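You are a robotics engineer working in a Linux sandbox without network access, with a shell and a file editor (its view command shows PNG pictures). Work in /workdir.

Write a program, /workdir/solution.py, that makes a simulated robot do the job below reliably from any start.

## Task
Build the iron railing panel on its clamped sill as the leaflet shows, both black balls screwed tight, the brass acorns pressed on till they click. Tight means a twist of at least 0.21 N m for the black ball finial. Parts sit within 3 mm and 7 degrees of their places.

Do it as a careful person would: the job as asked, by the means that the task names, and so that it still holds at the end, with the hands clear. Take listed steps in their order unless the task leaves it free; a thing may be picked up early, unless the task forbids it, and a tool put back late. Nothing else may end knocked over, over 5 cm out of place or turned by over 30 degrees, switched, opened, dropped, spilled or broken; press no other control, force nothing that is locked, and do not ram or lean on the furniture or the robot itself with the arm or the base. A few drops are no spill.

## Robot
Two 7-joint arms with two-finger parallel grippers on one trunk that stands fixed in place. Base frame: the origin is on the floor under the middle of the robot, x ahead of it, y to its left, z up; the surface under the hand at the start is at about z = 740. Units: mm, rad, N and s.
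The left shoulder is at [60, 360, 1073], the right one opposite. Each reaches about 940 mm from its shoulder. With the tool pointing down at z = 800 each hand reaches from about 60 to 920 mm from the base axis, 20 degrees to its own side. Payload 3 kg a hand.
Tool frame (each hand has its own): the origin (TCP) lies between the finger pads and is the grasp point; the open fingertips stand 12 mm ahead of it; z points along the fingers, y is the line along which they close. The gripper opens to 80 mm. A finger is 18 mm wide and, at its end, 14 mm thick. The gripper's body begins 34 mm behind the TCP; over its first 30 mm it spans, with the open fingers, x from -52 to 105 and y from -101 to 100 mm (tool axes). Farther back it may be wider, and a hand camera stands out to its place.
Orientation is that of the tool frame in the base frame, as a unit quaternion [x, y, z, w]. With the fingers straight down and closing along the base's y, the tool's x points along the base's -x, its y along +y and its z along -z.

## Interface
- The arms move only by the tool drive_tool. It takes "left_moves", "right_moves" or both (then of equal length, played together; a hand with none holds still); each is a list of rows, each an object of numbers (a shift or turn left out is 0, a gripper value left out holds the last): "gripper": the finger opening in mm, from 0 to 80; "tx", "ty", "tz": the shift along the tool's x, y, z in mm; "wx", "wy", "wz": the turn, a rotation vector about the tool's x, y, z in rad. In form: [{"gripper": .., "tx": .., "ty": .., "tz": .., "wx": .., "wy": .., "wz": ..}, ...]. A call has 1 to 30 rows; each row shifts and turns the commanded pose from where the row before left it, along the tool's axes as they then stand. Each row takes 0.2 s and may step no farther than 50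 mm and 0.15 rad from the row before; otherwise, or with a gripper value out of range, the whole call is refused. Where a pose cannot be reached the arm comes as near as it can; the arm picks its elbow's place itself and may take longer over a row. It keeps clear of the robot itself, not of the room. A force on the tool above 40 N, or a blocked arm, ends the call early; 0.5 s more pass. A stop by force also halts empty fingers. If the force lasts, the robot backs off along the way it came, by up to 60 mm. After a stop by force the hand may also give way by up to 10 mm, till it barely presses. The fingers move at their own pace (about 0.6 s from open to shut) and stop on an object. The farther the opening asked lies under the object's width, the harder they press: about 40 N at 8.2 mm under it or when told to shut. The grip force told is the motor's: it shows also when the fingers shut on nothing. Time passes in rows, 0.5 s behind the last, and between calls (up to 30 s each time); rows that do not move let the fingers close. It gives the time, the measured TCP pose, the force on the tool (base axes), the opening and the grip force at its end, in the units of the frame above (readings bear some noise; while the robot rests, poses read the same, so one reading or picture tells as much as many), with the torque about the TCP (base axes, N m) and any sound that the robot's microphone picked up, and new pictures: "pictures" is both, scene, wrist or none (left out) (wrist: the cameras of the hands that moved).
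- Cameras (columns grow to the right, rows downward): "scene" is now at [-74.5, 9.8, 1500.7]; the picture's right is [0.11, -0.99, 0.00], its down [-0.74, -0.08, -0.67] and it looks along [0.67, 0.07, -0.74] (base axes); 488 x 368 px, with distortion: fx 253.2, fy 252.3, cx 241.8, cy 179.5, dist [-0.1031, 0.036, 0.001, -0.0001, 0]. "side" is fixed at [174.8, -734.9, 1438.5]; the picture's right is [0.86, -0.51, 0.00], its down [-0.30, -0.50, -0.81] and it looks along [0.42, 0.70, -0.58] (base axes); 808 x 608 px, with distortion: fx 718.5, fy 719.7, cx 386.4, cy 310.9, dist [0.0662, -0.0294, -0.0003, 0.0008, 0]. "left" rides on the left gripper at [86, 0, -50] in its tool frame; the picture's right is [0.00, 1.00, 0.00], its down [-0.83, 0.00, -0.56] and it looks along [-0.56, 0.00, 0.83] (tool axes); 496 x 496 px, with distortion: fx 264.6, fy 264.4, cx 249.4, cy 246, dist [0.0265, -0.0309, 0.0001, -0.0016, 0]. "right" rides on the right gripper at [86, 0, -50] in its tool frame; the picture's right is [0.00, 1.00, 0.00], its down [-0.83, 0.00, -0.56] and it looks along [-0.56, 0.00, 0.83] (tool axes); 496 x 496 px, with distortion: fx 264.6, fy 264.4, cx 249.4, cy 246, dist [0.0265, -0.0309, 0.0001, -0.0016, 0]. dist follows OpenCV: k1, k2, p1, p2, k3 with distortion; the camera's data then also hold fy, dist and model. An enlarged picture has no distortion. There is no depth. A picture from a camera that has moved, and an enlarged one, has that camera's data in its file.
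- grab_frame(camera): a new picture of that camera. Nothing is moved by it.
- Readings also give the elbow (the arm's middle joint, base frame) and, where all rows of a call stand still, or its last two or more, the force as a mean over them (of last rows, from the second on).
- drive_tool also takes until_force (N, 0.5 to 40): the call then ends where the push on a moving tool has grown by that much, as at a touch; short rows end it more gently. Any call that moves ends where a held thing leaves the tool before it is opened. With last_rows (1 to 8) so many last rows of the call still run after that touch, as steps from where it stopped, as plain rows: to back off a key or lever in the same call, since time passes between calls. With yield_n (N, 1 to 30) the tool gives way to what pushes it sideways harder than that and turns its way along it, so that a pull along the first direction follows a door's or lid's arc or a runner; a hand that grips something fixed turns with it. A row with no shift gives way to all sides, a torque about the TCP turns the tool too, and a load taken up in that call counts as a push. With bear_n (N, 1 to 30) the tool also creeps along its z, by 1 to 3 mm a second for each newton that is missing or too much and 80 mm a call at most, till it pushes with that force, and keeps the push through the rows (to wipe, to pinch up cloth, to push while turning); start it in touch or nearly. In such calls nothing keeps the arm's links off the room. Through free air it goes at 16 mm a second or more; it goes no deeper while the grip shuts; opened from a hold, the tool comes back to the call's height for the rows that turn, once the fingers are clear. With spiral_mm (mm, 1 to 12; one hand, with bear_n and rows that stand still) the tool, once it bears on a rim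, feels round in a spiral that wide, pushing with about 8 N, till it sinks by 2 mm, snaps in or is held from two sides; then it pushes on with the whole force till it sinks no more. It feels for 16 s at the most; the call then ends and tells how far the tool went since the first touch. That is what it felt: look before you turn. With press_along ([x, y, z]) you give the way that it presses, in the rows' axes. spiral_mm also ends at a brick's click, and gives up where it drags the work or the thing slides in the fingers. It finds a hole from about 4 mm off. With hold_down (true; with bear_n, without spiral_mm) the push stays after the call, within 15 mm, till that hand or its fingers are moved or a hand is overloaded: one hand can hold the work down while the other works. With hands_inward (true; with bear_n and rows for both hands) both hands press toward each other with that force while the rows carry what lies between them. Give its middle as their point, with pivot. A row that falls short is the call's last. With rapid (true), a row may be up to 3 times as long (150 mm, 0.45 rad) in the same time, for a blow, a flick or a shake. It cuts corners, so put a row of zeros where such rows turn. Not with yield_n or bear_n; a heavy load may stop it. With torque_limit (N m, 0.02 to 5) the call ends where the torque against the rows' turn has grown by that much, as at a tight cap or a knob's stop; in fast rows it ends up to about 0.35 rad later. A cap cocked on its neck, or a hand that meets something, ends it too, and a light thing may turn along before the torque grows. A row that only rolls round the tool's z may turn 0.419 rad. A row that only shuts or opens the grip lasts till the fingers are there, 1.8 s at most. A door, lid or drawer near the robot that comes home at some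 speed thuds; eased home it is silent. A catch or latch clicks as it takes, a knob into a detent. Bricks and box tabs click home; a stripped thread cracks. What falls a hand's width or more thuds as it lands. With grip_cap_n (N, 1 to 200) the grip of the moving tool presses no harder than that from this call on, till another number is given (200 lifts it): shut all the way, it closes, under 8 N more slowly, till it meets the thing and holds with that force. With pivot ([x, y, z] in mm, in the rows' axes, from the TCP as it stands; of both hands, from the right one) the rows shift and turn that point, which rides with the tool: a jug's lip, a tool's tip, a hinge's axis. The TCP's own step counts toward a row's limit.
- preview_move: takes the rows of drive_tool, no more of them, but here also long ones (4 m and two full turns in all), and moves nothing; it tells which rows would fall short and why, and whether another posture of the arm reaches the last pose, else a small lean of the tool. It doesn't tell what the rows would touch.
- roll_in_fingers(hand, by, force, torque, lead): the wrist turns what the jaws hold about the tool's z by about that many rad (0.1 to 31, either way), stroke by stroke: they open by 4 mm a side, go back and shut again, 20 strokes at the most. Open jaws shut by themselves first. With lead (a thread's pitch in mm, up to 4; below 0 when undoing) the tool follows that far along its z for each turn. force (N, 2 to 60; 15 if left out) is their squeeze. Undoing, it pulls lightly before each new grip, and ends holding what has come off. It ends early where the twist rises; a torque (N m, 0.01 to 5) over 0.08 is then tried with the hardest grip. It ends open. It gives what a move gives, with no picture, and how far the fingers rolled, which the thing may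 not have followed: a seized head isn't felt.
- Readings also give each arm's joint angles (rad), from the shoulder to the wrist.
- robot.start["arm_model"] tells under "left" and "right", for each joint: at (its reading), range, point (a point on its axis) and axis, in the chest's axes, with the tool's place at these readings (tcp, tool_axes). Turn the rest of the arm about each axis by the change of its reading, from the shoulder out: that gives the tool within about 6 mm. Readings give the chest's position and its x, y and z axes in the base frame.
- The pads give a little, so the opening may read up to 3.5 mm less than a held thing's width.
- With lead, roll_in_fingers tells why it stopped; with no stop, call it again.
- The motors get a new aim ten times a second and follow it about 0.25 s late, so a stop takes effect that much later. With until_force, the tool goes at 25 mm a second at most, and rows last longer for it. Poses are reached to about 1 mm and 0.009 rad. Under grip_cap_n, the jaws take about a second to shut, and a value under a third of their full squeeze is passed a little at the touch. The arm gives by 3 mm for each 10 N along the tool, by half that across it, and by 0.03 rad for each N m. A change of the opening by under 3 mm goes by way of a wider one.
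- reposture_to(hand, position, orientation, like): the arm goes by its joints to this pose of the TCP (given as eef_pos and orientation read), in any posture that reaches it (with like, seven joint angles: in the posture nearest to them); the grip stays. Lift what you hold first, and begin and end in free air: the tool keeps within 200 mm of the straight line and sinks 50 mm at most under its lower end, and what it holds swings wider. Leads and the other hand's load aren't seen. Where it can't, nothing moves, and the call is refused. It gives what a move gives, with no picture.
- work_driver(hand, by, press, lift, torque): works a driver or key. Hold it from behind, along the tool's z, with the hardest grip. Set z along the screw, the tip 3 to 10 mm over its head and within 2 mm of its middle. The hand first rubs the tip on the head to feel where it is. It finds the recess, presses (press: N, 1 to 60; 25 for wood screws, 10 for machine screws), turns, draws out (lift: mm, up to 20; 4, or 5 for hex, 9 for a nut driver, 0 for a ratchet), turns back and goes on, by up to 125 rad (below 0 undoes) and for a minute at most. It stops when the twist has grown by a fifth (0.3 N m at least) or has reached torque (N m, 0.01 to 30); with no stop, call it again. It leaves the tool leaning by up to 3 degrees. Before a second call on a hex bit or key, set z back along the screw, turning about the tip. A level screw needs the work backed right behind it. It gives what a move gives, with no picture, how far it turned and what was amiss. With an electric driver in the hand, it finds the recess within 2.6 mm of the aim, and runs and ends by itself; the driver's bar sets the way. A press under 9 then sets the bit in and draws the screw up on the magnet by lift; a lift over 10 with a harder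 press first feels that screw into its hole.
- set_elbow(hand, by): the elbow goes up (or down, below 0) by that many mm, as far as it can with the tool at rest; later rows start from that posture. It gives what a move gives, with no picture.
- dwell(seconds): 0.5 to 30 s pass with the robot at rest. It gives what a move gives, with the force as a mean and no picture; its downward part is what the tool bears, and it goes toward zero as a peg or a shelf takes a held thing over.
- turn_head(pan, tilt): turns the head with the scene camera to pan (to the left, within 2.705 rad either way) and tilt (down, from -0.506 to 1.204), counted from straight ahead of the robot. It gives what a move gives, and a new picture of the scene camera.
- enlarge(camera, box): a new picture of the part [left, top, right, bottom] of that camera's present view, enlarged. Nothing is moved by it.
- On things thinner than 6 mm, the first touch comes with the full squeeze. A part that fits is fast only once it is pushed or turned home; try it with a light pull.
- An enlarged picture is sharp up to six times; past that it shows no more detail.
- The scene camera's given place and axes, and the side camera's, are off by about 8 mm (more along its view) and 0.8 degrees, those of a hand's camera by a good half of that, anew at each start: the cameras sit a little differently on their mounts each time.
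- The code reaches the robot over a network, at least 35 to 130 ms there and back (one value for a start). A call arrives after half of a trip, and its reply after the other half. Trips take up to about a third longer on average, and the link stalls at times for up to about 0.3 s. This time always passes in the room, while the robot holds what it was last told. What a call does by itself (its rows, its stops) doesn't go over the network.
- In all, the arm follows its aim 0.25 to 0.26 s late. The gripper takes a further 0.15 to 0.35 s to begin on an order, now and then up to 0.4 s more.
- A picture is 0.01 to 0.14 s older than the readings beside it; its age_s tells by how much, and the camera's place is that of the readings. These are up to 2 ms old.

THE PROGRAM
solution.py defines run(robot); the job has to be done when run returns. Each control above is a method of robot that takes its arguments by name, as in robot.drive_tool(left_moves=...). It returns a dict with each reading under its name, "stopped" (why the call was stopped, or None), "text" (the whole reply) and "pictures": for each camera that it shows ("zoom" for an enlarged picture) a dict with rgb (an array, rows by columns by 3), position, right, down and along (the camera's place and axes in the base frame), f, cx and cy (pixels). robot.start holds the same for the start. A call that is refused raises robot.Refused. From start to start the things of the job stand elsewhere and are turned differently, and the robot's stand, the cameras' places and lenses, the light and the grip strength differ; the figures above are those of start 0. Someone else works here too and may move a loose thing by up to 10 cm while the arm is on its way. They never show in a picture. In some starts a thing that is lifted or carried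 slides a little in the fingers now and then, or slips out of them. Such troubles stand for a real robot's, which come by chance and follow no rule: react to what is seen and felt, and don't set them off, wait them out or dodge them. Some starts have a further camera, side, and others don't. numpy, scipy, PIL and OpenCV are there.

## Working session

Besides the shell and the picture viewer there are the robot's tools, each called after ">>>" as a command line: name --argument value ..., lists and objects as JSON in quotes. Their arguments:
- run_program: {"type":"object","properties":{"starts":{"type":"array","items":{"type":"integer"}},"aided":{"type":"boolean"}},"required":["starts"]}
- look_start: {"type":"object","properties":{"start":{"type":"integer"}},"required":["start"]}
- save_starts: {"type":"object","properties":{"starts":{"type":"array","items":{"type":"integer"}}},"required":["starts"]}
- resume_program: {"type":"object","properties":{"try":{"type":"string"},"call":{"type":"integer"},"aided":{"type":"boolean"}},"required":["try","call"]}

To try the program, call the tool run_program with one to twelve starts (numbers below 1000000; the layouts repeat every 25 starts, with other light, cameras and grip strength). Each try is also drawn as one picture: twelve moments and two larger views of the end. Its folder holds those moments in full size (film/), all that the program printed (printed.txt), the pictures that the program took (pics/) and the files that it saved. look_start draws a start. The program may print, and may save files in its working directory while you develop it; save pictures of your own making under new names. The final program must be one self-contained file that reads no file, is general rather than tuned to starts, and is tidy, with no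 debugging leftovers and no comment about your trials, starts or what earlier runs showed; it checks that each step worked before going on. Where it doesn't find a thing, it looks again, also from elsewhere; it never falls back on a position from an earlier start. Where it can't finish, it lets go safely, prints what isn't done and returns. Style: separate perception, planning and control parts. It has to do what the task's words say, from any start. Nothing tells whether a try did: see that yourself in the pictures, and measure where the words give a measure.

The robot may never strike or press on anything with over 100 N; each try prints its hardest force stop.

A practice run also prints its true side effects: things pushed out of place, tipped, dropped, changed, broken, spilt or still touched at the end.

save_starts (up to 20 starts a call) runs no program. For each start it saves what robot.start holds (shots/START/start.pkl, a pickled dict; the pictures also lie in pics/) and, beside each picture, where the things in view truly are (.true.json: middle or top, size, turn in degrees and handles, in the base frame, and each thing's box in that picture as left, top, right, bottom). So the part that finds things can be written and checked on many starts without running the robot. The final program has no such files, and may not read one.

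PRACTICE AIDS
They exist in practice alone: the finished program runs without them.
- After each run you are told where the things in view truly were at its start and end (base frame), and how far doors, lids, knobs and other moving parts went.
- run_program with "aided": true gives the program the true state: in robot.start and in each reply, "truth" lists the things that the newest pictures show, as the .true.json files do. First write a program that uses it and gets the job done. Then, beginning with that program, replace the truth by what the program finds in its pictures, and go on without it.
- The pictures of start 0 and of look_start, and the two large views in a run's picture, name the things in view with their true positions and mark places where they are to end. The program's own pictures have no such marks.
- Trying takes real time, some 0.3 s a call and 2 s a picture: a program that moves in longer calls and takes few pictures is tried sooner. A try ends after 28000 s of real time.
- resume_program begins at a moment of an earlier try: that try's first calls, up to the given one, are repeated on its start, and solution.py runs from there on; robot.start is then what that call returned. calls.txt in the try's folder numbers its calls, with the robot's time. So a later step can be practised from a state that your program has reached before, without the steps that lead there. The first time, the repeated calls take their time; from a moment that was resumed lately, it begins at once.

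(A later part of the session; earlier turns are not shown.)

```bash
cd /workdir; ls; wc -l src/*; ls dev; ls runs | tail -30
```

```text
dev
pics
runs
shots
solution.py
src
start0
summ.py
    13 src/00_head.py
   161 src/10_geometry.py
   215 src/20_drawings.py
   324 src/30_views.py
   115 src/33_calibration.py
   243 src/36_bench.py
    82 src/40_kinematics.py
   224 src/45_planner.py
   241 src/47_grasps.py
   153 src/50_control.py
    76 src/55_mover.py
   278 src/60_eyes.py
   120 src/70_setup.py
   293 src/75_hands.py
   283 src/80_job.py
  2821 total
_res.py
b1.py
b2.py
b3.py
ba.py
build.sh
cal11left.npy
cal11right.npy
cal4.npy
cam.py
dbg.py
e1.py
e2.py
e3.py
e4.py
e5.py
e6.py
ed.py
mont.py
off.py
res.py
t1.py
t10.py
t11.py
t12.py
t13.py
t14.py
t15.py
t16.py
t17.py
t18.py
t19.py
t2.py
t20.py
t21.py
t22.py
t23.py
t24.py
t25.py
t26.py
t27.py
t3.py
t4.py
t5.py
t6.py
t7.py
t8.py
t9.py
tr.py
x1lib.py
xlib.py
010_start11
010_start12
010_start18
011_start18
012_start0
012_start18
012_start4
012_start7
013_start18
013_start4
013_start7
014_start4
015_start4
016_start4
017_start4
018_start4
019_start4
020_start4
021_start25
021_start26
021_start27
021_start28
021_start30
021_start31
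021_start33
021_start34
021_start35
021_start38
021_start46
021_start48
```

```bash
cd /workdir; cat src/00_head* src/10_geometry* src/20_drawings*
```

```text
"""Builds the iron railing panel on its clamped sill.

The file has five parts: geometry, the kit's drawings, perception, planning and
control, followed by the job itself. Units are mm, rad and N.
"""

import itertools
from dataclasses import dataclass, field

import cv2
import numpy as np
from scipy.optimize import least_squares
from scipy.spatial.transform import Rotation
# ======================================================================
# Geometry
# ======================================================================

EX, EY, EZ = np.eye(3)


def unit(v):
    v = np.asarray(v, float)
    return v / max(np.linalg.norm(v), 1e-9)


def rotation(vector):
    return Rotation.from_rotvec(np.array(vector, float)).as_matrix()


def turn_vector(matrix):
    return Rotation.from_matrix(np.array(matrix)).as_rotvec()


def pose(position=(0, 0, 0), axes=None):
    """A rigid pose as a 4 x 4 matrix."""
    out = np.eye(4)
    out[:3, 3] = position
    if axes is not None:
        out[:3, :3] = axes
    return out


def turned(vector):
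    return pose(axes=rotation(vector))


def axes_from(z, y):
    """Right-handed axes with this z, and y as near to the given one as can be."""
    z = unit(z)
    x = unit(np.cross(y, z))
    return np.column_stack([x, np.cross(z, x), z])


def inverse(frame):
    return pose(-frame[:3, :3].T @ frame[:3, 3], frame[:3, :3].T)


def apply(frame, points):
    return np.asarray(points, float) @ frame[:3, :3].T + frame[:3, 3]


def shifted(frame, shift):
    """The pose moved along the base axes."""
    return pose(frame[:3, 3] + shift, frame[:3, :3])


def turned_about(frame, point, vector):
    """The pose turned about a point by a rotation vector in the base axes."""
    turn = rotation(vector)
    return pose(point - turn @ point, turn) @ frame


def nudged(frame, step):
    """The pose after a small step (shift, turn) along its own axes."""
    return frame @ pose(step[:3], rotation(step[3:]))


def between(a, b, share):
    turn = turn_vector(a[:3, :3].T @ b[:3, :3])
    return pose(a[:3, 3] + share * (b[:3, 3] - a[:3, 3]), a[:3, :3] @ rotation(share * turn))


def apart(a, b):
    """Distance (mm) and angle (rad) between two poses."""
    return (float(np.linalg.norm(a[:3, 3] - b[:3, 3])),
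            float(np.linalg.norm(turn_vector(a[:3, :3].T @ b[:3, :3]))))


def angle_between(a, b):
    return float(np.arccos(np.clip(unit(a) @ unit(b), -1, 1)))


def heading_of(frame):
    return float(np.arctan2(frame[1, 0], frame[0, 0]))


def tool_down(heading):
    """Axes of a tool that points down; at heading 0 its camera looks ahead."""
    return rotation(EZ * heading) @ np.diag([-1.0, 1.0, -1.0])


class Boxes:
    """A set of rounded boxes: centres, axes, half sizes and rounding radii."""

    def __init__(self, centre, axes, half, radius):
        self.centre, self.axes, self.half, self.radius = centre, axes, half, radius

    @classmethod
    def spanning(cls, spans):
        """From rows (x0, x1, y0, y1, z0, z1) or the same with a radius."""
        rows = np.array([tuple(s) + (0.0,) * (7 - len(s)) for s in spans], float).reshape(-1, 7)
        low, high = rows[:, 0:6:2], rows[:, 1:6:2]
        return cls((low + high) / 2, np.tile(np.eye(3), (len(rows), 1, 1)), np.abs(high - low) / 2, rows[:, 6])

    @classmethod
    def capsule(cls, a, b, radius):
        a, b = np.asarray(a, float), np.asarray(b, float)
        along = unit(b - a)
        axes = axes_from(along, np.eye(3)[np.argmin(np.abs(along))])
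        half = np.array([[0, 0, np.linalg.norm(b - a) / 2]])
        return cls(((a + b) / 2)[None], axes[None], half, np.array([float(radius)]))

    @classmethod
    def joined(cls, sets):
        sets = list(sets) or [cls.spanning([])]
        return cls(*(np.concatenate([getattr(s, key) for s in sets]) for key in ("centre", "axes", "half", "radius")))

    def __len__(self):
        return len(self.radius)

    def placed(self, frames):
        """The set under one pose, or under each of many in turn."""
        frames = np.asarray(frames).reshape(-1, 4, 4)
        turn = frames[:, :3, :3]
        centre = np.einsum("nij,kj->nki", turn, self.centre) + frames[:, None, :3, 3]
        return Boxes(centre.reshape(-1, 3), (turn[:, None] @ self.axes[None]).reshape(-1, 3, 3),
                     np.tile(self.half, (len(frames), 1)), np.tile(self.radius, len(frames)))

    def grown(self, margin):
        return Boxes(self.centre, self.axes, self.half, self.radius + margin)

    def corners(self):
        signs = np.array(list(itertools.product((-1, 1), repeat=3)))
        local = signs[None] * (self.half + self.radius[:, None])[:, None]
        return self.centre[:, None] + np.einsum("nij,nkj->nki", self.axes, local)

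    def gaps(self, other, most=80.0):
        """For each box a lower bound of its distance to the other set, told up to `most`."""
        out = np.full(len(self), most)
        if not len(self) or not len(other):
            return out
        local = np.einsum("nmi,mij->nmj", self.centre[:, None] - other.centre[None], other.axes)
        outside = local - np.clip(local, -other.half, other.half)
        reach = np.linalg.norm(self.half, axis=1) + self.radius
        i, j = np.nonzero(np.linalg.norm(outside, axis=2) - reach[:, None] - other.radius < most)
        if not len(i):
            return out
        mine, theirs = self.axes[i].transpose(0, 2, 1), other.axes[j].transpose(0, 2, 1)
        offset = self.centre[i] - other.centre[j]
        line = offset
        for _ in range(2):
            near = np.einsum("pk,pki->pi", np.clip(np.einsum("pi,pki->pk", line, theirs),
                                                   -other.half[j], other.half[j]), theirs)
            line = offset + np.einsum("pk,pki->pi", np.clip(np.einsum("pi,pki->pk", near - offset, mine),
                                                            -self.half[i], self.half[i]), mine)
        crossed = np.cross(mine[:, :, None], theirs[:, None]).reshape(-1, 9, 3)
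        ways = np.concatenate([mine, theirs, crossed, (line - near)[:, None]], axis=1)
        length = np.linalg.norm(ways, axis=2)
        ways = ways / np.maximum(length, 1e-9)[..., None]
        gap = (np.abs(ways @ offset[..., None]) - np.abs(ways @ self.axes[i]) @ self.half[i][..., None]
               - np.abs(ways @ other.axes[j]) @ other.half[j][..., None])[..., 0]
        gap = np.where(length > 1e-3, gap, -np.inf).max(axis=1) - self.radius[i] - other.radius[j]
        np.minimum.at(out, i, gap)
        return out
# ======================================================================
# The kit's drawings
# ======================================================================

SILL_HEIGHT = 28.0
SEAT_HEIGHT = 28.8
HOLE_PITCH = 37.5
TENON = 22.0
SHOULDER = 135.0
RAIL_THICKNESS = 8.0
THREAD_PITCH = 1.25
TENON_PLAY = 0.125


@dataclass
class Shape:
    """A rigid thing, as convex pieces for the pictures and as boxes for the planner.

    `rests` are the ways it can lie, the usual one first, as poses over the spot of the table
    under its middle. It looks the same after a turn by `period` about its own z."""
    name: str
    colour: str
    pieces: list
    boxes: Boxes
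    middle: np.ndarray
    period: float
    rough: list = field(default_factory=list)
    rests: list = field(default_factory=list)

    def __post_init__(self):
        self.middle = np.array(self.middle, float)
        self.points = np.vstack(self.pieces + self.rough)
        self.reach = float(np.linalg.norm(self.points - self.middle, axis=1).max())

    def lying(self, turn, raised=0.0):
        """Its pose when turned that way, with the lowest point on the table or raised over it."""
        axes = rotation(turn) if np.ndim(turn) == 1 else turn
        middle = axes @ self.middle
        return pose([-middle[0], -middle[1], raised - (self.points @ axes.T)[:, 2].min()], axes)


def loft(*rings):
    """A convex piece through rings of (outline, height)."""
    return np.vstack([np.c_[outline, np.full(len(outline), z)] for outline, z in rings])


def oblong(x, y=None):
    return np.array([(-1, -1), (1, -1), (1, 1), (-1, 1)]) * (x / 2, (x if y is None else y) / 2)


def polygon(radius, corners=16):
    angles = (np.arange(corners) + 0.5) * 2 * np.pi / corners
    return radius * np.c_[np.cos(angles), np.sin(angles)]


def bevelled(width, bevel):
    """A square with its corners cut."""
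    return np.vstack([oblong(width, width - 2 * bevel), oblong(width - 2 * bevel, width)])


def slab(x, y, low, high, at=(0, 0)):
    return loft((oblong(x, y) + at, low), (oblong(x, y) + at, high))


def tenon():
    return loft((oblong(5.5), -TENON), (bevelled(9.8, 0.8), 2.9 - TENON), (bevelled(9.8, 0.8), 0))


def draw_scroll():
    strap = np.array([(2, 8), (3.3, 15), (5.4, 20), (8.1, 25), (11.8, 30), (16, 35), (19.8, 40), (22.6, 45),
                      (24.2, 50), (24.5, 54.5), (23.8, 59), (21.5, 64), (17.8, 67.6), (12.8, 68.9), (8.4, 67.5),
                      (5.1, 64), (3.9, 59), (4.8, 54.4), (7.3, 51.4), (10.5, 50.8), (12.9, 52.7)])
    way = np.gradient(strap, axis=0)
    across = way[:, ::-1] * (1, -1) / np.linalg.norm(way, axis=1, keepdims=True) * 1.5
    pieces = [tenon(), slab(15.5, 15.5, 0, 8.4)]
    for side, k in itertools.product((-1, 1), range(len(strap) - 1)):
        quad = np.vstack([strap[k:k + 2] + across[k:k + 2], strap[k:k + 2] - across[k:k + 2]]) * (side, 1)
        pieces.append(np.vstack([np.c_[np.full(4, x), quad] for x in (-7.1, 7.1)]))
    boxes = Boxes.spanning([(-5, 5, -5, 5, -TENON, 0), (-8, 8, -8, 8, 0, 9), (-7, 7, -9, 9, 9, 24),
                            (-7, 7, -18, 18, 24, 36), (-7, 7, -26, 26, 36, 70.5)])
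    shape = Shape("scroll", "iron", pieces, boxes, (0, 0, 24.5), np.pi)
    flat = rotation(EY * np.pi / 2)
    leans = [(0, 0), (0.42, 0), (-0.42, 0), (0, 0.45), (0, -0.45), (-0.15, 0.9), (-0.15, -0.9), (-0.25, 1.4), (-0.25, -1.4)]
    shape.rests = [shape.lying(rotation(EY * pitch) @ rotation(EX * roll) @ flat) for pitch, roll in leans]
    return shape


def draw_bar():
    pin = loft((polygon(3.9, 10), SHOULDER), (polygon(3.9, 10), SHOULDER + 18), (polygon(1.85, 10), SHOULDER + 21))
    square = bevelled(13.85, 0.8)
    pieces = [tenon(), loft((square, 0), (square, 29)), loft((square, 113), (square, SHOULDER)), pin]
    twist = loft((polygon(8.2, 10), 29), (polygon(8.2, 10), 113))
    boxes = Boxes.spanning([(-5, 5, -5, 5, -TENON, 0), (-8, 8, -8, 8, 0, SHOULDER),
                            (-4, 4, -4, 4, SHOULDER, SHOULDER + 21)])
    shape = Shape("bar", "iron", pieces, boxes, (0, 0, 67), np.pi / 2, rough=[twist])
    shape.rests = [shape.lying(EY * np.pi / 2)]
    return shape


def draw_post():
    stud = loft((polygon(3.9, 10), SHOULDER), (polygon(3.9, 10), SHOULDER + 19))
    shaft = loft((bevelled(15.55, 0.5), 0), (bevelled(15.55, 0.5), SHOULDER))
    boxes = Boxes.spanning([(-5, 5, -5, 5, -TENON, 0), (-8, 8, -8, 8, 0, SHOULDER),
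                            (-4, 4, -4, 4, SHOULDER, SHOULDER + 19)])
    shape = Shape("post", "iron", [tenon(), shaft], boxes, (0, 0, 66), np.pi / 2, rough=[stud])
    shape.rests = [shape.lying(EY * np.pi / 2)]
    return shape


def draw_rail():
    half = RAIL_THICKNESS / 2
    hole = polygon(5.1, 12)
    cell = hole / np.abs(hole).max(axis=1, keepdims=True) * 12.5
    pieces = [slab(25, 5.5, -half, half, (0, side * 165.25)) for side in (-1, 1)]
    pieces += [slab(25, 50, -half, half, (0, 75 * k + 37.5)) for k in range(-2, 2)]
    for k, n in itertools.product(range(-2, 3), range(12)):
        wedge = np.vstack([hole[[n - 1, n]], cell[[n - 1, n]]]) + (0, 75 * k)
        pieces.append(loft((wedge, -half), (wedge, half)))
    shape = Shape("rail", "iron", pieces, Boxes.spanning([(-12.5, 12.5, -168, 168, -half, half)]), (0, 0, 0), np.pi)
    shape.rests = [shape.lying(EY * roll) for roll in (0, 0.3, -0.3, 0.6, -0.6)]
    return shape


def draw_ball():
    head = loft((polygon(9.8, 8), 12.1), (polygon(14.35, 8), 19.1), (polygon(14.35, 8), 30.7), (polygon(8, 8), 37.6))
    stem = loft((polygon(11), 0), (polygon(11), 12))
    boxes = Boxes.spanning([(-4, 4, -4, 4, 6, 12, 6), (-6, 6, -6, 6, 20, 30, 8)])
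    shape = Shape("ball", "iron", [stem, head], boxes, (0, 0, 19), np.pi / 4)
    shape.rests = [shape.lying(EY * pitch) for pitch in (0, 1.55, 2.3, np.pi)]
    return shape


def draw_acorn():
    rings = ((8.4, 0), (8.4, 17)), ((13.2, 16.6), (14.5, 23), (12.5, 24)), ((1.8, 38), (2.4, 42.9))
    dome = (12.5, 24), (12.25, 28), (11.2, 32.7), (8.15, 36.8), (3.6, 39.3)
    pieces = [loft(*((polygon(r), z) for r, z in ring)) for ring in (*rings, dome)]
    boxes = Boxes.spanning([(-3, 3, -3, 3, 5.5, 12, 5.5), (-5, 5, -5, 5, 22, 33, 9.5)])
    shape = Shape("acorn", "brass", pieces, boxes, (0, 0, 21.3), 0.0)
    shape.rests = [shape.lying(EY * pitch) for pitch in (0, 1.3, 1.9)]
    return shape


def draw_fixture(name, colour, period, *slabs):
    """A fixed thing of slabs (x size, y size, bottom, top[, centre]) over its foot on the table."""
    pieces = [slab(*s) for s in slabs]
    boxes = Boxes.spanning([np.column_stack([p.min(axis=0), p.max(axis=0)]).ravel() for p in pieces])
    shape = Shape(name, colour, pieces, boxes, (0, 0, max(s[3] for s in slabs) / 2), period)
    shape.rests = [np.eye(4)]
    return shape


def draw_leaflet():
    slope = np.arctan2(134, 265)
    lean = pose((-96.5, 0, 0), rotation(EY * slope))
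    sheet = apply(lean, slab(2, 420, 0, 297))
    boxes = Boxes.joined([Boxes.spanning([(-2, 60, -211, 211, 0, 297)]).placed(lean),
                          Boxes.spanning([(-96, 97, -211, 211, 0, 20), (0, 97, -211, 211, 0, 200)])])
    shape = Shape("leaflet", "paper", [sheet], boxes, (-30, 0, 132), 2 * np.pi)
    shape.rests = [np.eye(4)]
    return shape


SCROLL, BAR, POST, RAIL, BALL, ACORN = draw_scroll(), draw_bar(), draw_post(), draw_rail(), draw_ball(), draw_acorn()
UPRIGHTS, FINIALS = (BAR, POST), (BALL, ACORN)
KIT = (RAIL, BALL, BALL, ACORN, ACORN, ACORN, SCROLL, SCROLL, SCROLL, SCROLL)
LEAFLET = draw_leaflet()
RACK = draw_fixture("rack", "walnut", np.pi, (144, 164, 0, 28), (144, 188, 0, 4))
BLOCK = draw_fixture("block", "walnut", np.pi, (124, 129, 0, 28), (124, 153, 0, 4))
BATTEN = draw_fixture("batten", "walnut", np.pi, (58, 16, 0, 12))
SILL = draw_fixture("sill", "iron", np.pi, (70, 418, 0, 6), (26, 340, 0, SILL_HEIGHT),
                    *((24, 38, 0, 35, (0, y)) for y in (-182, 182)),
                    *((14, 14, 0, 41, (0, y)) for y in (-186, 186)),
                    *((12, 12, 0, 12, (x, y)) for x in (-25, 25) for y in (-198, 198)))
SILL_PLATE = SILL.pieces.pop(0)
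BLOCK_SOCKETS = [(x, y, 28) for x in (-40, 40) for y in (-43, 43)]
BLOCK_TOPS = [(-40, 0, 28), (40, 0, 28), (0, 43, 28), (0, -43, 28)]
RACK_SOCKETS = [(BAR, (50, y, 28)) for y in (-60, 0, 60)] + [(POST, (-50, y, 28)) for y in (-30, 30)]
SOCKETS = {"sill": [(0, HOLE_PITCH * hole, SEAT_HEIGHT) for hole in range(-4, 5)],
           "rack": [socket for _, socket in RACK_SOCKETS], "block": BLOCK_SOCKETS}

# The leaflet's steps: the part, the holes of the sill that it goes in or over, and its height.
RAIL_TOP = SEAT_HEIGHT + SHOULDER + RAIL_THICKNESS
STEPS = ((SCROLL, (-3, -1, 1, 3), SEAT_HEIGHT), (BAR, (-2, 0, 2), SEAT_HEIGHT), (POST, (-4, 4), SEAT_HEIGHT),
         (RAIL, (0,), RAIL_TOP - RAIL_THICKNESS / 2), (BALL, (-4, 4), RAIL_TOP), (ACORN, (-2, 0, 2), RAIL_TOP))
PANEL = [(shape, pose((0, HOLE_PITCH * hole, height))) for shape, holes, height in STEPS for hole in holes]

# The bench in the sill's frame: its top, and the fences behind it and on its left.
BENCH_TOP = (-238, 460, -598, 598)
FENCES = [(540, 900, -2000, 2000, -740, 1500), (-2000, 900, 688, 1000, -740, 1500)]
# The robot's own plate and the head's pole, in the base frame.
ROBOT_PLATE = (-200, 175, -520, 520, 700, 740)
HEAD_POLE = (-160, -60, -45, 45, 740, 1560)


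@dataclass(eq=False)
class Thing:
    """A thing on the bench, the views that show it there and the holds that have failed on it.

    It is fixed, loose, held, fitted or missing."""
    shape: Shape
    frame: np.ndarray
    state: str = "loose"
    views: list = field(default_factory=list)
    failed: list = field(default_factory=list)

    @property
    def middle(self):
        return apply(self.frame, self.shape.middle)

    @property
    def points(self):
        return apply(self.frame, self.shape.points)

    def boxes(self):
        return self.shape.boxes.placed(self.frame)
```

```bash
cd /workdir; cat src/40_kinematics* src/45_planner* src/47_grasps*
```

```text
# ======================================================================
# Planning: the arms' kinematics
# ======================================================================

EASY_POSTURE = np.array([0.2, 0.0, 0.0, 2.2, 0.0, 1.0, -0.5])
POSTURE_WEIGHT = np.array([0.6, 0.6, 1.0, 0.2, 0.6, 0.2, 0.1])
JOINT_MARGIN = 0.1


class Chain:
    """One arm's joints and link volumes, from the model that the robot gives."""

    def __init__(self, model, chest):
        self.rest = np.array(model["at"], float)
        self.low, self.high = np.array(model["range"], float).T
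        self.points = apply(chest, model["point"])
        self.axes = np.array([chest[:3, :3] @ unit(a) for a in model["axis"]])
        tool_axes = np.array(model["tool_axes"], float)
        self.tool = chest @ pose(model["tcp"], axes_from(tool_axes[2], tool_axes[1]))
        self.skew = np.array([np.cross(np.eye(3), a) for a in self.axes])
        self.links = self._link_volumes()

    def _link_volumes(self):
        shoulder, _, upper, elbow, wrist, _, hub = self.points
        hinge, side = self.axes[3], -self.axes[5] * np.sign(shoulder[1])
        forward = unit(self.axes[4] * np.sign(self.axes[4] @ (wrist - elbow)))
        root = wrist + forward * ((elbow - wrist) @ forward)
        back = -self.tool[:3, 2]
        axle = self.tool[:3, 3] + back * ((wrist - self.tool[:3, 3]) @ back)
        return [(1, Boxes.capsule(shoulder + 0.4 * (upper - shoulder), upper, 66)),
                (2, Boxes.capsule(elbow - 55 * hinge, elbow + 55 * hinge, 62)),
                (3, Boxes.capsule(root + 30 * forward, wrist - 200 * forward, 66)),
                (4, Boxes.capsule(wrist - 190 * forward + 55 * side, wrist + 85 * side, 48)),
                (4, Boxes.capsule(wrist - 5 * side, wrist + 70 * side, 52)),
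                (5, Boxes.capsule(axle + 40 * back, axle - 55 * back, 52))]

    def frames(self, joints):
        """The motion of each link from the model's posture, for rows of joint angles."""
        change = np.atleast_2d(joints) - self.rest
        turn = (np.eye(3) + np.sin(change)[..., None, None] * self.skew
                + (1 - np.cos(change))[..., None, None] * (self.skew @ self.skew))
        out = np.zeros(change.shape + (4, 4))
        out[..., :3, :3] = turn
        out[..., :3, 3] = self.points - (turn @ self.points[..., None])[..., 0]
        out[..., 3, 3] = 1
        for k in range(1, 7):
            out[:, k] = out[:, k - 1] @ out[:, k]
        return out

    def tools(self, joints):
        return self.frames(joints)[:, 6] @ self.tool

    def solve(self, goal, seeds, rounds=40, ease=0.0):
        """Joint angles near the seeds that reach the goal, and which of them do."""
        joints = np.array(np.atleast_2d(seeds), float)
        low, high = self.low + JOINT_MARGIN, self.high - JOINT_MARGIN
        for count in range(rounds + 1):
            frames = self.frames(joints)
            tools = frames[:, 6] @ self.tool
            miss = np.hstack([(goal[..., :3, 3] - tools[:, :3, 3]) / 300,
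                              turn_vector(goal[..., :3, :3] @ tools[:, :3, :3].transpose(0, 2, 1))])
            error = np.linalg.norm(miss, axis=1)
            if count == rounds or (not ease and error.max() < 1e-3):
                break
            axes = (frames[..., :3, :3] @ self.axes[..., None])[..., 0]
            points = (frames[..., :3, :3] @ self.points[..., None])[..., 0] + frames[..., :3, 3]
            jacobian = np.concatenate([np.cross(axes, tools[:, None, :3, 3] - points) / 300, axes], axis=2)
            square = jacobian.transpose(0, 2, 1) @ jacobian + 2e-3 * np.eye(6)
            drift = np.zeros_like(joints)
            if count < rounds - 10:
                drift = ease * POSTURE_WEIGHT * (EASY_POSTURE - joints)
            wanted = miss[..., None] - jacobian.transpose(0, 2, 1) @ drift[..., None]
            step = drift + (jacobian @ np.linalg.solve(square, wanted))[..., 0]
            step *= np.minimum(1, 0.5 / np.maximum(np.abs(step).max(axis=1, keepdims=True), 1e-9))
            joints = np.clip(joints + step, low, high)
        return joints, error < 5e-3

    def strain(self, joints):
        """How awkward each posture is."""
        room = np.minimum(joints - self.low, self.high - joints)
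        return ((POSTURE_WEIGHT * (joints - EASY_POSTURE) ** 2).sum(axis=-1)
                + 30 * (np.maximum(0, 0.4 - room) ** 2).sum(axis=-1))
# ======================================================================
# Planning: free postures and routes
# ======================================================================

SIDES = ("left", "right")
OTHER = {"left": "right", "right": "left"}
TRAVEL_ROOM = 18.0
ARM_ROOM = 12.0


class Trouble(Exception):
    """A step did not work; the message says what was found."""


class Balked(Trouble):
    """The robot refused a move."""


def finger_boxes(opening):
    spans = []
    for sign in (-1, 1):
        inner = opening / 2
        spans += [(-9.5, 9.5, sign * inner, sign * (inner + 14.5), -6, 12.3),
                  (-10.5, 10.5, sign * (inner + 5), sign * (inner + 22), -17, -6),
                  (-11, 11, sign * (inner + 11), sign * (inner + 27), -34, -17)]
    return Boxes.spanning(spans)


PALM = Boxes.spanning([(-17, 17, -98, 98, -112, -40, 6),
                       (-53, -20, -18, 18, -83, -44),
                       (70, 110, -15, 15, -80, -43),
                       (20, 80, -8, 8, -98, -62),
                       (-5, 5, -5, 5, -190, -135, 41),
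                       (-28, 28, -92, 92, -160, -112)])


def hand_boxes(opening):
    return Boxes.joined([finger_boxes(opening), PALM])


@dataclass
class Limb:
    """What the planner knows of one arm."""
    chain: Chain
    joints: np.ndarray
    tool: np.ndarray
    opening: float = 80.0
    load: Boxes = field(default_factory=lambda: Boxes.spanning([]))

    def hand(self, opening=None):
        return Boxes.joined([hand_boxes(self.opening if opening is None else opening), self.load])

    def link_boxes(self, joints=None):
        frames = self.chain.frames(self.joints if joints is None else joints)
        return [boxes.placed(frames[:, link]) for link, boxes in self.chain.links]


@dataclass
class Plan:
    """A posture at the first of some tool poses, from which the others are reached straight."""
    cost: float
    joints: np.ndarray
    tools: list
    tag: object = None


class Planner:
    """Finds postures and joint-space routes that keep an arm off the room and the other arm."""

    def __init__(self, limbs):
        self.limbs = limbs
        self.random = np.random.default_rng(0)

    def body(self, side, joints=None, with_load=True):
        """The boxes of an arm with its hand, as it stands or in another posture."""
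        limb = self.limbs[side]
        tool = limb.tool if joints is None else limb.chain.tools(joints)
        hand = limb.hand() if with_load else hand_boxes(limb.opening)
        return Boxes.joined(limb.link_boxes(joints) + [hand.placed(tool)])

    def arm_room(self, side, joints, obstacles):
        """The least distance from the arm's links to the obstacles, for each posture."""
        sets = self.limbs[side].link_boxes(joints)
        return Boxes.joined(sets).gaps(obstacles).reshape(len(sets), -1).min(axis=0)

    def hand_room(self, side, tools, obstacles, hand=None):
        """The least distance from the hand and its load to the obstacles, for each tool pose."""
        hand = self.limbs[side].hand() if hand is None else hand
        return hand.placed(tools).gaps(obstacles, 40.0).reshape(-1, len(hand)).min(axis=1)

    def room(self, side, joints, obstacles):
        tools = self.limbs[side].chain.tools(joints)
        return np.minimum(self.arm_room(side, joints, obstacles), self.hand_room(side, tools, obstacles))

    def postures(self, side, tools, obstacles, tries=20):
        """(cost, joints), best first, of postures at the first tool pose from which straight
        moves through the others stay within the joints' ranges and keep the links clear."""
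        limb = self.limbs[side]
        chain = limb.chain
        seeds = EASY_POSTURE + self.random.normal(size=(tries, 7)) * [0.5, 0.4, 0.5, 0.3, 0.7, 0.4, 0.0]
        seeds[:, 6] = np.linspace(chain.low[6] + 0.3, chain.high[6] - 0.3, tries)
        eased, ok = chain.solve(tools[0], np.vstack([limb.joints, seeds]), ease=0.25)
        loose, loose_ok = chain.solve(tools[0], np.vstack([limb.joints, seeds]), rounds=25)
        first = np.vstack([eased[ok], loose[loose_ok]])
        if not len(first):
            return []
        first = first[np.unique(np.round(first / 0.12), axis=0, return_index=True)[1]]
        joints, good = first, np.ones(len(first), bool)
        strain, room = chain.strain(first), self.arm_room(side, first, obstacles)
        good &= room > TRAVEL_ROOM + 2
        for tool in sampled_line(tools, 40.0, 0.2)[1:]:
            moved, ok = chain.solve(tool, joints, rounds=8)
            good &= ok & (np.abs(moved - joints).max(axis=1) < 0.5)
            joints = moved
            strain = np.maximum(strain, chain.strain(joints))
            room = np.minimum(room, self.arm_room(side, joints, obstacles))
        good &= room > ARM_ROOM
        cost = strain + 0.04 * ((first - limb.joints) ** 2).sum(axis=1) + 0.03 * np.maximum(0, 60 - room)
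        return [(cost[k], first[k]) for k in np.argsort(cost) if good[k]]

    def choose(self, side, options, obstacles, keep=3, most=40):
        """The best plan for options (cost, tool poses, tag), or None; the first pose must be in free air."""
        options = sorted(options, key=lambda option: option[0])
        if not options:
            return None
        free = self.hand_room(side, np.array([tools[0] for _, tools, _ in options]), obstacles) > TRAVEL_ROOM
        plans = []
        for cost, tools, tag in list(itertools.compress(options, free))[:most]:
            if len(plans) >= keep or (plans and cost > min(plan.cost for plan in plans)):
                break
            postures = self.postures(side, tools, obstacles)
            if postures:
                plans.append(Plan(cost + postures[0][0], postures[0][1], tools, tag))
        return min(plans, key=lambda plan: plan.cost, default=None)

    def follows(self, side, tools, obstacles):
        """Whether the arm can go straight through these tool poses from its present posture."""
        limb = self.limbs[side]
        joints = limb.joints[None]
        for tool in sampled_line(tools, 40.0, 0.2):
            moved, ok = limb.chain.solve(tool, joints, rounds=8)
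            if not ok[0] or np.abs(moved - joints).max() > 0.5 or self.arm_room(side, moved, obstacles)[0] < ARM_ROOM:
                return False
            joints = moved
        return True

    def route(self, side, goal, obstacles, patience, inside=None):
        """Joint-space waypoints from the present posture to the goal, or None.

        `inside` tells how far points lie within an area that the tool is to stay over."""
        start = self.limbs[side].joints
        chain = self.limbs[side].chain
        ends = self.room(side, np.array([start, goal]), obstacles)
        border = inside and min(90.0, inside(chain.tools([start, goal])[:, :3, 3]).min() - 15)

        def free(a, b):
            count = int(np.abs(a - b).max() / 0.035) + 2
            joints = np.linspace(a, b, count)
            if inside and inside(chain.tools(joints)[:, :3, 3]).min() < border:
                return False
            need = np.full(count, TRAVEL_ROOM)
            for end, room in zip((start, goal), ends):
                need = np.minimum(need, room - 1 + 40 * np.abs(joints - end).max(axis=1))
            return all((self.room(side, joints[k::4], obstacles) >= need[k::4]).all() for k in range(min(4, count)))

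        if free(start, goal):
            return [goal]
        tools = chain.tools([start, goal])
        for height in (0, 60, 120, 200):
            top = tools[:, 2, 3].max() + height
            rise = [chain.solve(shifted(tool, EZ * (top - tool[2, 3])), q)[0][0] for tool, q in zip(tools, (start, goal))]
            for shares in ((), (0.25, 0.5, 0.75)):
                path = [start, rise[0]] + [self._on_line(chain, *rise, share) for share in shares] + [rise[1], goal]
                if all(free(a, b) for a, b in zip(path, path[1:])):
                    return shortened(path, free)[1:]
        path = self._grow_trees(chain, start, goal, free, patience)
        return None if path is None else shortened(path, free)[1:]

    @staticmethod
    def _on_line(chain, a, b, share):
        """The posture between two others, with the tool pulled onto the straight line between them."""
        joints = a + share * (b - a)
        first, last, tool = chain.tools([a, b, joints])
        return chain.solve(pose(between(first, last, share)[:3, 3], tool[:3, :3]), joints, rounds=10)[0][0]

    def _grow_trees(self, chain, start, goal, free, patience):
        trees = [[(start, None)], [(goal, None)]]
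        for count in range(patience):
            mine, theirs = trees[count % 2], trees[1 - count % 2]
            share = self.random.random()
            middle = (start * share + goal * (1 - share) + 0.5 * EASY_POSTURE) / 1.5
            aim = np.clip(middle + self.random.normal(size=7) * 0.6, chain.low + 0.2, chain.high - 0.2)
            near = min(mine, key=lambda node: np.linalg.norm(node[0] - aim))
            new = near[0] + (aim - near[0]) * min(1, 0.7 / np.linalg.norm(aim - near[0]))
            if not free(near[0], new):
                continue
            mine.append((new, near))
            far = min(theirs, key=lambda node: np.linalg.norm(node[0] - new))
            if free(new, far[0]):
                path = lineage(mine[-1])[::-1] + lineage(far)
                return path if count % 2 == 0 else path[::-1]
        return None


def lineage(node):
    return [] if node is None else [node[0]] + lineage(node[1])


def shortened(path, free):
    out, at = [path[0]], 0
    while at < len(path) - 1:
        at = next(k for k in range(len(path) - 1, at, -1) if k == at + 1 or free(path[at], path[k]))
        out.append(path[at])
    return out


def sampled_line(tools, step, turn):
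    """Poses along straight moves through the given ones, the first included."""
    out = [tools[0]]
    for a, b in zip(tools, tools[1:]):
        distance, angle = apart(a, b)
        count = max(1, int(np.ceil(max(distance / step, angle / turn))))
        out += [between(a, b, (k + 1) / count) for k in range(count)]
    return out
# ======================================================================
# Planning: grasps and places to put a part
# ======================================================================

PAD_SPOTS = ((0, 3, 0.0), (0, 6.5, 0.1), (0, 8.5, 0.2), (0, 10, 0.4), (4, 8, 0.25), (-4, 8, 0.25), (6, 9, 0.4), (-6, 9, 0.4))
PLAN_MARGIN, LANDING_MARGIN = 1.0, -0.4
PLAYS = (3.5, 7.0)
POST_WIDTH, FINIAL_WIDTH = 16, 28


@dataclass(eq=False)
class Grasp:
    """The tool's pose in a part's frame. A `square` grasp has the pads flat on the part,
    and the grasps of a `family` differ only in where on the pads they hold it."""
    hold: np.ndarray
    width: float
    cost: float = 0.0
    square: bool = True
    family: object = None


@dataclass(eq=False)
class Berth:
    """A pose to put a part in: on the table, in a socket of the block, or in its seat in the panel."""
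    kind: str
    frame: np.ndarray
    cost: float = 0.0
    seat: object = None


def grasps_round(site, closing, width, cost, square=True):
    """Grasps that close along this line on the site, coming from all round it."""
    closing = unit(closing)
    first = unit(np.cross(closing, np.cross(closing, EZ if abs(closing[2]) < 0.9 else EX)))
    grasps = []
    for sign, angle in itertools.product((1, -1), np.radians(np.arange(-180, 180, 15))):
        axes = axes_from(rotation(closing * angle) @ first, sign * closing)
        family = object()
        for x, z, extra in PAD_SPOTS:
            grasps.append(Grasp(pose(np.array(site) - axes @ (x, 0, z), axes), width, cost + extra, square, family))
    return grasps


def swept_hand(width, play):
    """The room that the hand needs to shut on, or let go of, a part of this width."""
    return Boxes.joined([finger_boxes(width + 2 * play), finger_boxes(width), PALM.grown(3)])


def lean_of(tool):
    return float(np.arccos(np.clip(-tool[2, 2], -1, 1)))


def level_line(angle):
    return np.array([np.cos(angle), np.sin(angle), 0.0])


def list_grasps(shape):
    if shape is SCROLL:
        sites = [((0, 0, 54.5), EY, 52, 0.0), ((0, 0, 59), EX, 14, 0.2), ((0, 0, 4.5), EY, 16, 0.0), ((0, 0, 4.5), EX, 16, 0.2)]
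        sites += [((0, 0, 4.5), level_line(a), 16 * (abs(np.cos(a)) + abs(np.sin(a))), 1.5, False)
                  for a in np.radians((-60, -30, 30, 60))]
    elif shape in UPRIGHTS:
        top, middle = (14, 16) if shape is BAR else (16, 16)
        sites = [((0, 0, z), line, width, cost) for line in (EX, EY) for z, width, cost in ((124, top, 0), (80, middle, 1))]
    elif shape is RAIL:
        sites = [((0, y, 0), EX, 25, abs(y) / 15) for y in (0, -15, 15, -30, 30)]
        sites += [((0, 0, 0), (np.cos(a), 0, np.sin(a)), 25 * np.cos(a) + 8 * abs(np.sin(a)), 2.0, False)
                  for a in np.radians((-80, -60, -45, -30, -15, 15, 30, 45, 60, 80))]
    elif shape is BALL:
        sites = [((0, 0, 24), level_line(a), FINIAL_WIDTH, 0.0) for a in np.radians((0, 45, 90, 135))]
    else:
        sites = [((0, 0, 20), level_line(a), FINIAL_WIDTH, 0.0) for a in np.radians(np.arange(0, 180, 22.5))]
    if shape in FINIALS:
        sites += [(shape.middle, EZ, 2 * shape.middle[2], 2.5, False)]
        sites += [((0, 0, 23), (0, side, 1), 32, 3.0, False) for side in (-1, 1)]
    return [grasp for site in sites for grasp in grasps_round(*site)]


def suits(shape, grasp, berth):
    """Whether a part held so can be worked into the berth."""
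    if berth.kind == "table":
        return True
    if shape is BALL:
        return grasp.hold[2, 2] < -0.998 and np.linalg.norm(grasp.hold[:2, 3]) < 1.5
    return grasp.square


@dataclass
class Transfer:
    """How one hand can take a part and put it in a berth; `play` is the fingers' gap to the part."""
    cost: float
    side: str
    grasp: Grasp
    play: float
    taking: Plan
    berth: Berth


class Transfers:
    """Plans how to get a part from where it lies to a berth."""

    def __init__(self, planner, bench):
        self.planner, self.bench = planner, bench
        self.grasps = {shape.name: list_grasps(shape) for shape in (SCROLL, BAR, POST, RAIL, BALL, ACORN)}

    def plays(self, grasps, frames, obstacles, margin):
        """For each grasp at its part's pose the widest play with which the hand is clear, or 0."""
        tools = np.array([frame @ grasp.hold for grasp, frame in zip(grasps, frames)]).reshape(-1, 4, 4)
        widths = np.array([grasp.width for grasp in grasps])
        plays = np.zeros(len(grasps))
        for width in np.unique(widths):
            mine = np.nonzero(widths == width)[0]
            for play in PLAYS:
                if len(mine):
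                    hand = swept_hand(width, play)
                    room = hand.placed(tools[mine]).gaps(obstacles, 3.0).reshape(-1, len(hand)).min(axis=1)
                    mine = mine[room >= margin]
                    plays[mine] = play
        return plays

    def shaft(self, side, shape, frame, grasp, play, obstacles):
        """A plan for going straight down from free air to this grasp on a part posed so, or None."""
        tool = frame @ grasp.hold
        tools = np.array([shifted(tool, EZ * height) for height in range(0, 229, 12)])
        hand, load = swept_hand(grasp.width, play), shape.boxes.placed(inverse(grasp.hold))
        room = self.planner.hand_room(side, tools, obstacles, hand)
        wide = Boxes.joined([hand, finger_boxes(80)])
        free = np.minimum(self.planner.hand_room(side, tools, shape.boxes.placed(frame), wide),
                          self.planner.hand_room(side, tools, obstacles, Boxes.joined([wide, load]))) > TRAVEL_ROOM + 1
        free[:4] = False
        top = int(free.argmax())
        if not free[top] or room[:top].min() < LANDING_MARGIN:
            return None
        postures = self.planner.postures(side, [tools[top], tool], obstacles)
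        return Plan(postures[0][0], postures[0][1], [tools[top], tool], play) if postures else None

    def takes(self, part, frame, obstacles):
        """(cost, grasp, play) of the grasps with which the hand is clear at the part."""
        shape = part.shape
        grasps = [grasp for grasp in self.grasps[shape.name] if (frame[2] @ grasp.hold)[2] < -np.cos(0.95)]
        body = shape.boxes.placed(frame)
        grasps = [grasp for grasp, room in zip(grasps, self.planner.hand_room(
            None, np.array([frame @ grasp.hold for grasp in grasps]), body, PALM)) if room > 3]
        return [(grasp.cost + 0.5 * lean_of(frame @ grasp.hold) ** 2 + 0.1 * (PLAYS[-1] - play)
                 + sum(np.abs(grasp.hold - hold)[:3, :3].max() < 0.3 for hold in part.failed), grasp, play)
                for grasp, play in zip(grasps, self.plays(grasps, [frame] * len(grasps), obstacles, PLAN_MARGIN)) if play]

    def landings(self, shape, takes, berths, obstacles, margin=PLAN_MARGIN):
        """(cost, take, berth, play), the best first, of the berths that these takes can put the part in."""
        pairs = [(take[0] + berth.cost + 0.6 * lean ** 2, take, berth) for take in takes for berth in berths
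                 if (lean := lean_of(berth.frame @ take[1].hold)) < 1.65 - 0.05 * margin and suits(shape, take[1], berth)]
        pairs = sorted(pairs, key=lambda pair: pair[0])[:1200]
        plays = self.plays([take[1] for _, take, _ in pairs], [berth.frame for _, _, berth in pairs], obstacles, margin)
        return [(*pair, play) for pair, play in zip(pairs, plays) if play]

    def find(self, part, berths, frame=None, sides=SIDES, ahead=(), skip=()):
        """The best transfer of the part, from its own or another pose, or None.

        The things `ahead` will stand in the way by then, and those to `skip` will not."""
        frame = part.frame if frame is None else frame
        obstacles = Boxes.joined([self.bench.obstacles([part, *skip])] + [thing.boxes() for thing in ahead])
        known, found = {}, []

        def shaft(side, place, grasp, play):
            key = (side, id(place), grasp.family)
            if key not in known:
                near = np.linalg.norm(place[:3, 3] - self.planner.limbs[side].chain.points[1]) < 1000
                known[key] = (grasp, self.shaft(side, part.shape, place, grasp, play, obstacles) if near else None)
            return known[key][1] if known[key][0] is grasp else None

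        for cost, (_, grasp, play), berth, letting in self.landings(
                part.shape, self.takes(part, frame, obstacles), berths, obstacles):
            if len(known) > 120 or len(found) > 5 or (found and cost + 0.5 > min(each.cost for each in found)):
                break
            for side in sides:
                taking = shaft(side, frame, grasp, play)
                landing = taking and shaft(side, berth.frame, grasp, letting)
                if landing:
                    twist = 0.1 * np.abs(taking.joints - landing.joints).max() ** 2
                    found.append(Transfer(cost + 0.5 * (taking.cost + landing.cost) + twist, side, grasp, play, taking, berth))
        return min(found, key=lambda each: each.cost, default=None)

    def landing(self, side, part, grasp, berths):
        """(plan, berth) for putting down a part that is held so, or None."""
        obstacles = self.bench.obstacles([part])
        plans = []
        for cost, _, berth, play in self.landings(part.shape, [(0.0, grasp)], berths, obstacles, LANDING_MARGIN)[:30]:
            plan = self.shaft(side, part.shape, berth.frame, grasp, play, obstacles)
            if plan is not None:
                plans.append((cost + plan.cost, plan, berth))
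            if len(plans) > 3:
                break
        return min(plans, key=lambda each: each[0])[1:] if plans else None

    def side_grip(self, post):
        """(side, plan) for sliding the fingers round a post of the panel from the side, or None."""
        obstacles, hand = self.bench.obstacles([post]), swept_hand(POST_WIDTH, PLAYS[-1])
        options = []
        for height, line in itertools.product((85, 100, 112), (EX, EY)):
            for grasp in grasps_round((0, 0, height), line, POST_WIDTH, 0.0)[::len(PAD_SPOTS)]:
                tools = np.array([post.frame @ grasp.hold @ pose((0, 0, -back)) for back in range(0, 81, 10)])
                if (0.8 < lean_of(tools[0]) < 1.6 and self.planner.hand_room(None, tools, obstacles, hand).min() > 2
                        and self.planner.hand_room(None, tools[:1], post.boxes(), PALM)[0] > 3):
                    options.append((lean_of(tools[0]), [tools[-1], tools[0]], None))
        return self.either_hand(options)

    def top_grip(self, finial, turn):
        """(side, plan) for coming down round a finial on the panel and turning it by this angle, or None."""
        tools = [finial.frame @ pose((0, 0, 26), tool_down(k * np.pi / 4)) for k in range(8)]
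        return self.either_hand([(0.0, [shifted(tool, EZ * 56), tool, tool @ turned(EZ * turn)], None) for tool in tools], 8)

    def either_hand(self, options, keep=3):
        plans = [(side, self.planner.choose(side, options, self.bench.obstacles(), keep)) for side in SIDES]
        return min((each for each in plans if each[1] is not None), key=lambda each: each[1].cost, default=None)

    def table_berths(self, part, count=4):
        """Places to lay the part at a few free spots of the table: near it, but away from all else."""
        shape, bench = part.shape, self.bench
        turns = (0.0, np.pi / 2) if shape is RAIL else (0.0,)
        places = np.array([bench.frame @ pose((x, y, 0), rotation(EZ * turn)) for turn in turns
                           for x in np.arange(-165, 241, 25.0) for y in np.arange(-500, 501, 25.0)])
        foot = Boxes.spanning([(0, 0, -155, 155, 0, 30, 14) if shape is RAIL else (0, 0, 0, 0, 0, 30, shape.reach)])
        feet = foot.placed(places)
        panel = Boxes.spanning([(-100, 100, -200, 200, 0, 200)]).placed(bench.frame)
        room = feet.gaps(Boxes.joined([bench.thing_boxes([part]), panel]))
        battens = bench.of(BATTEN, "fixed")
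        if shape is RAIL and len(battens) == 2:
            across = np.all([feet.gaps(batten.boxes()) < -25 for batten in battens], axis=0)
            room[across] = feet.gaps(bench.thing_boxes([part] + battens))[across]
            places[across, 2, 3] += battens[0].shape.points[:, 2].max()
        edge = bench.inside(feet.corners()).min(axis=1)
        cost = (np.maximum(0, 60 - room) / 25 + np.maximum(0, 70 - edge) / 30
                + np.linalg.norm(feet.centre - part.middle, axis=1) / 300)
        cost[(room < 12) | (edge < 20)] = np.inf
        berths = []
        while len(berths) < count and np.isfinite(cost.min()):
            best = int(cost.argmin())
            headings = (0.0, np.pi) if shape is RAIL else np.arange(12) * np.pi / 6
            berths.append([Berth("table", places[best] @ turned(EZ * heading), cost[best]) for heading in headings])
            cost[np.linalg.norm(feet.centre - feet.centre[best], axis=1) < 90] = np.inf
        return berths
```

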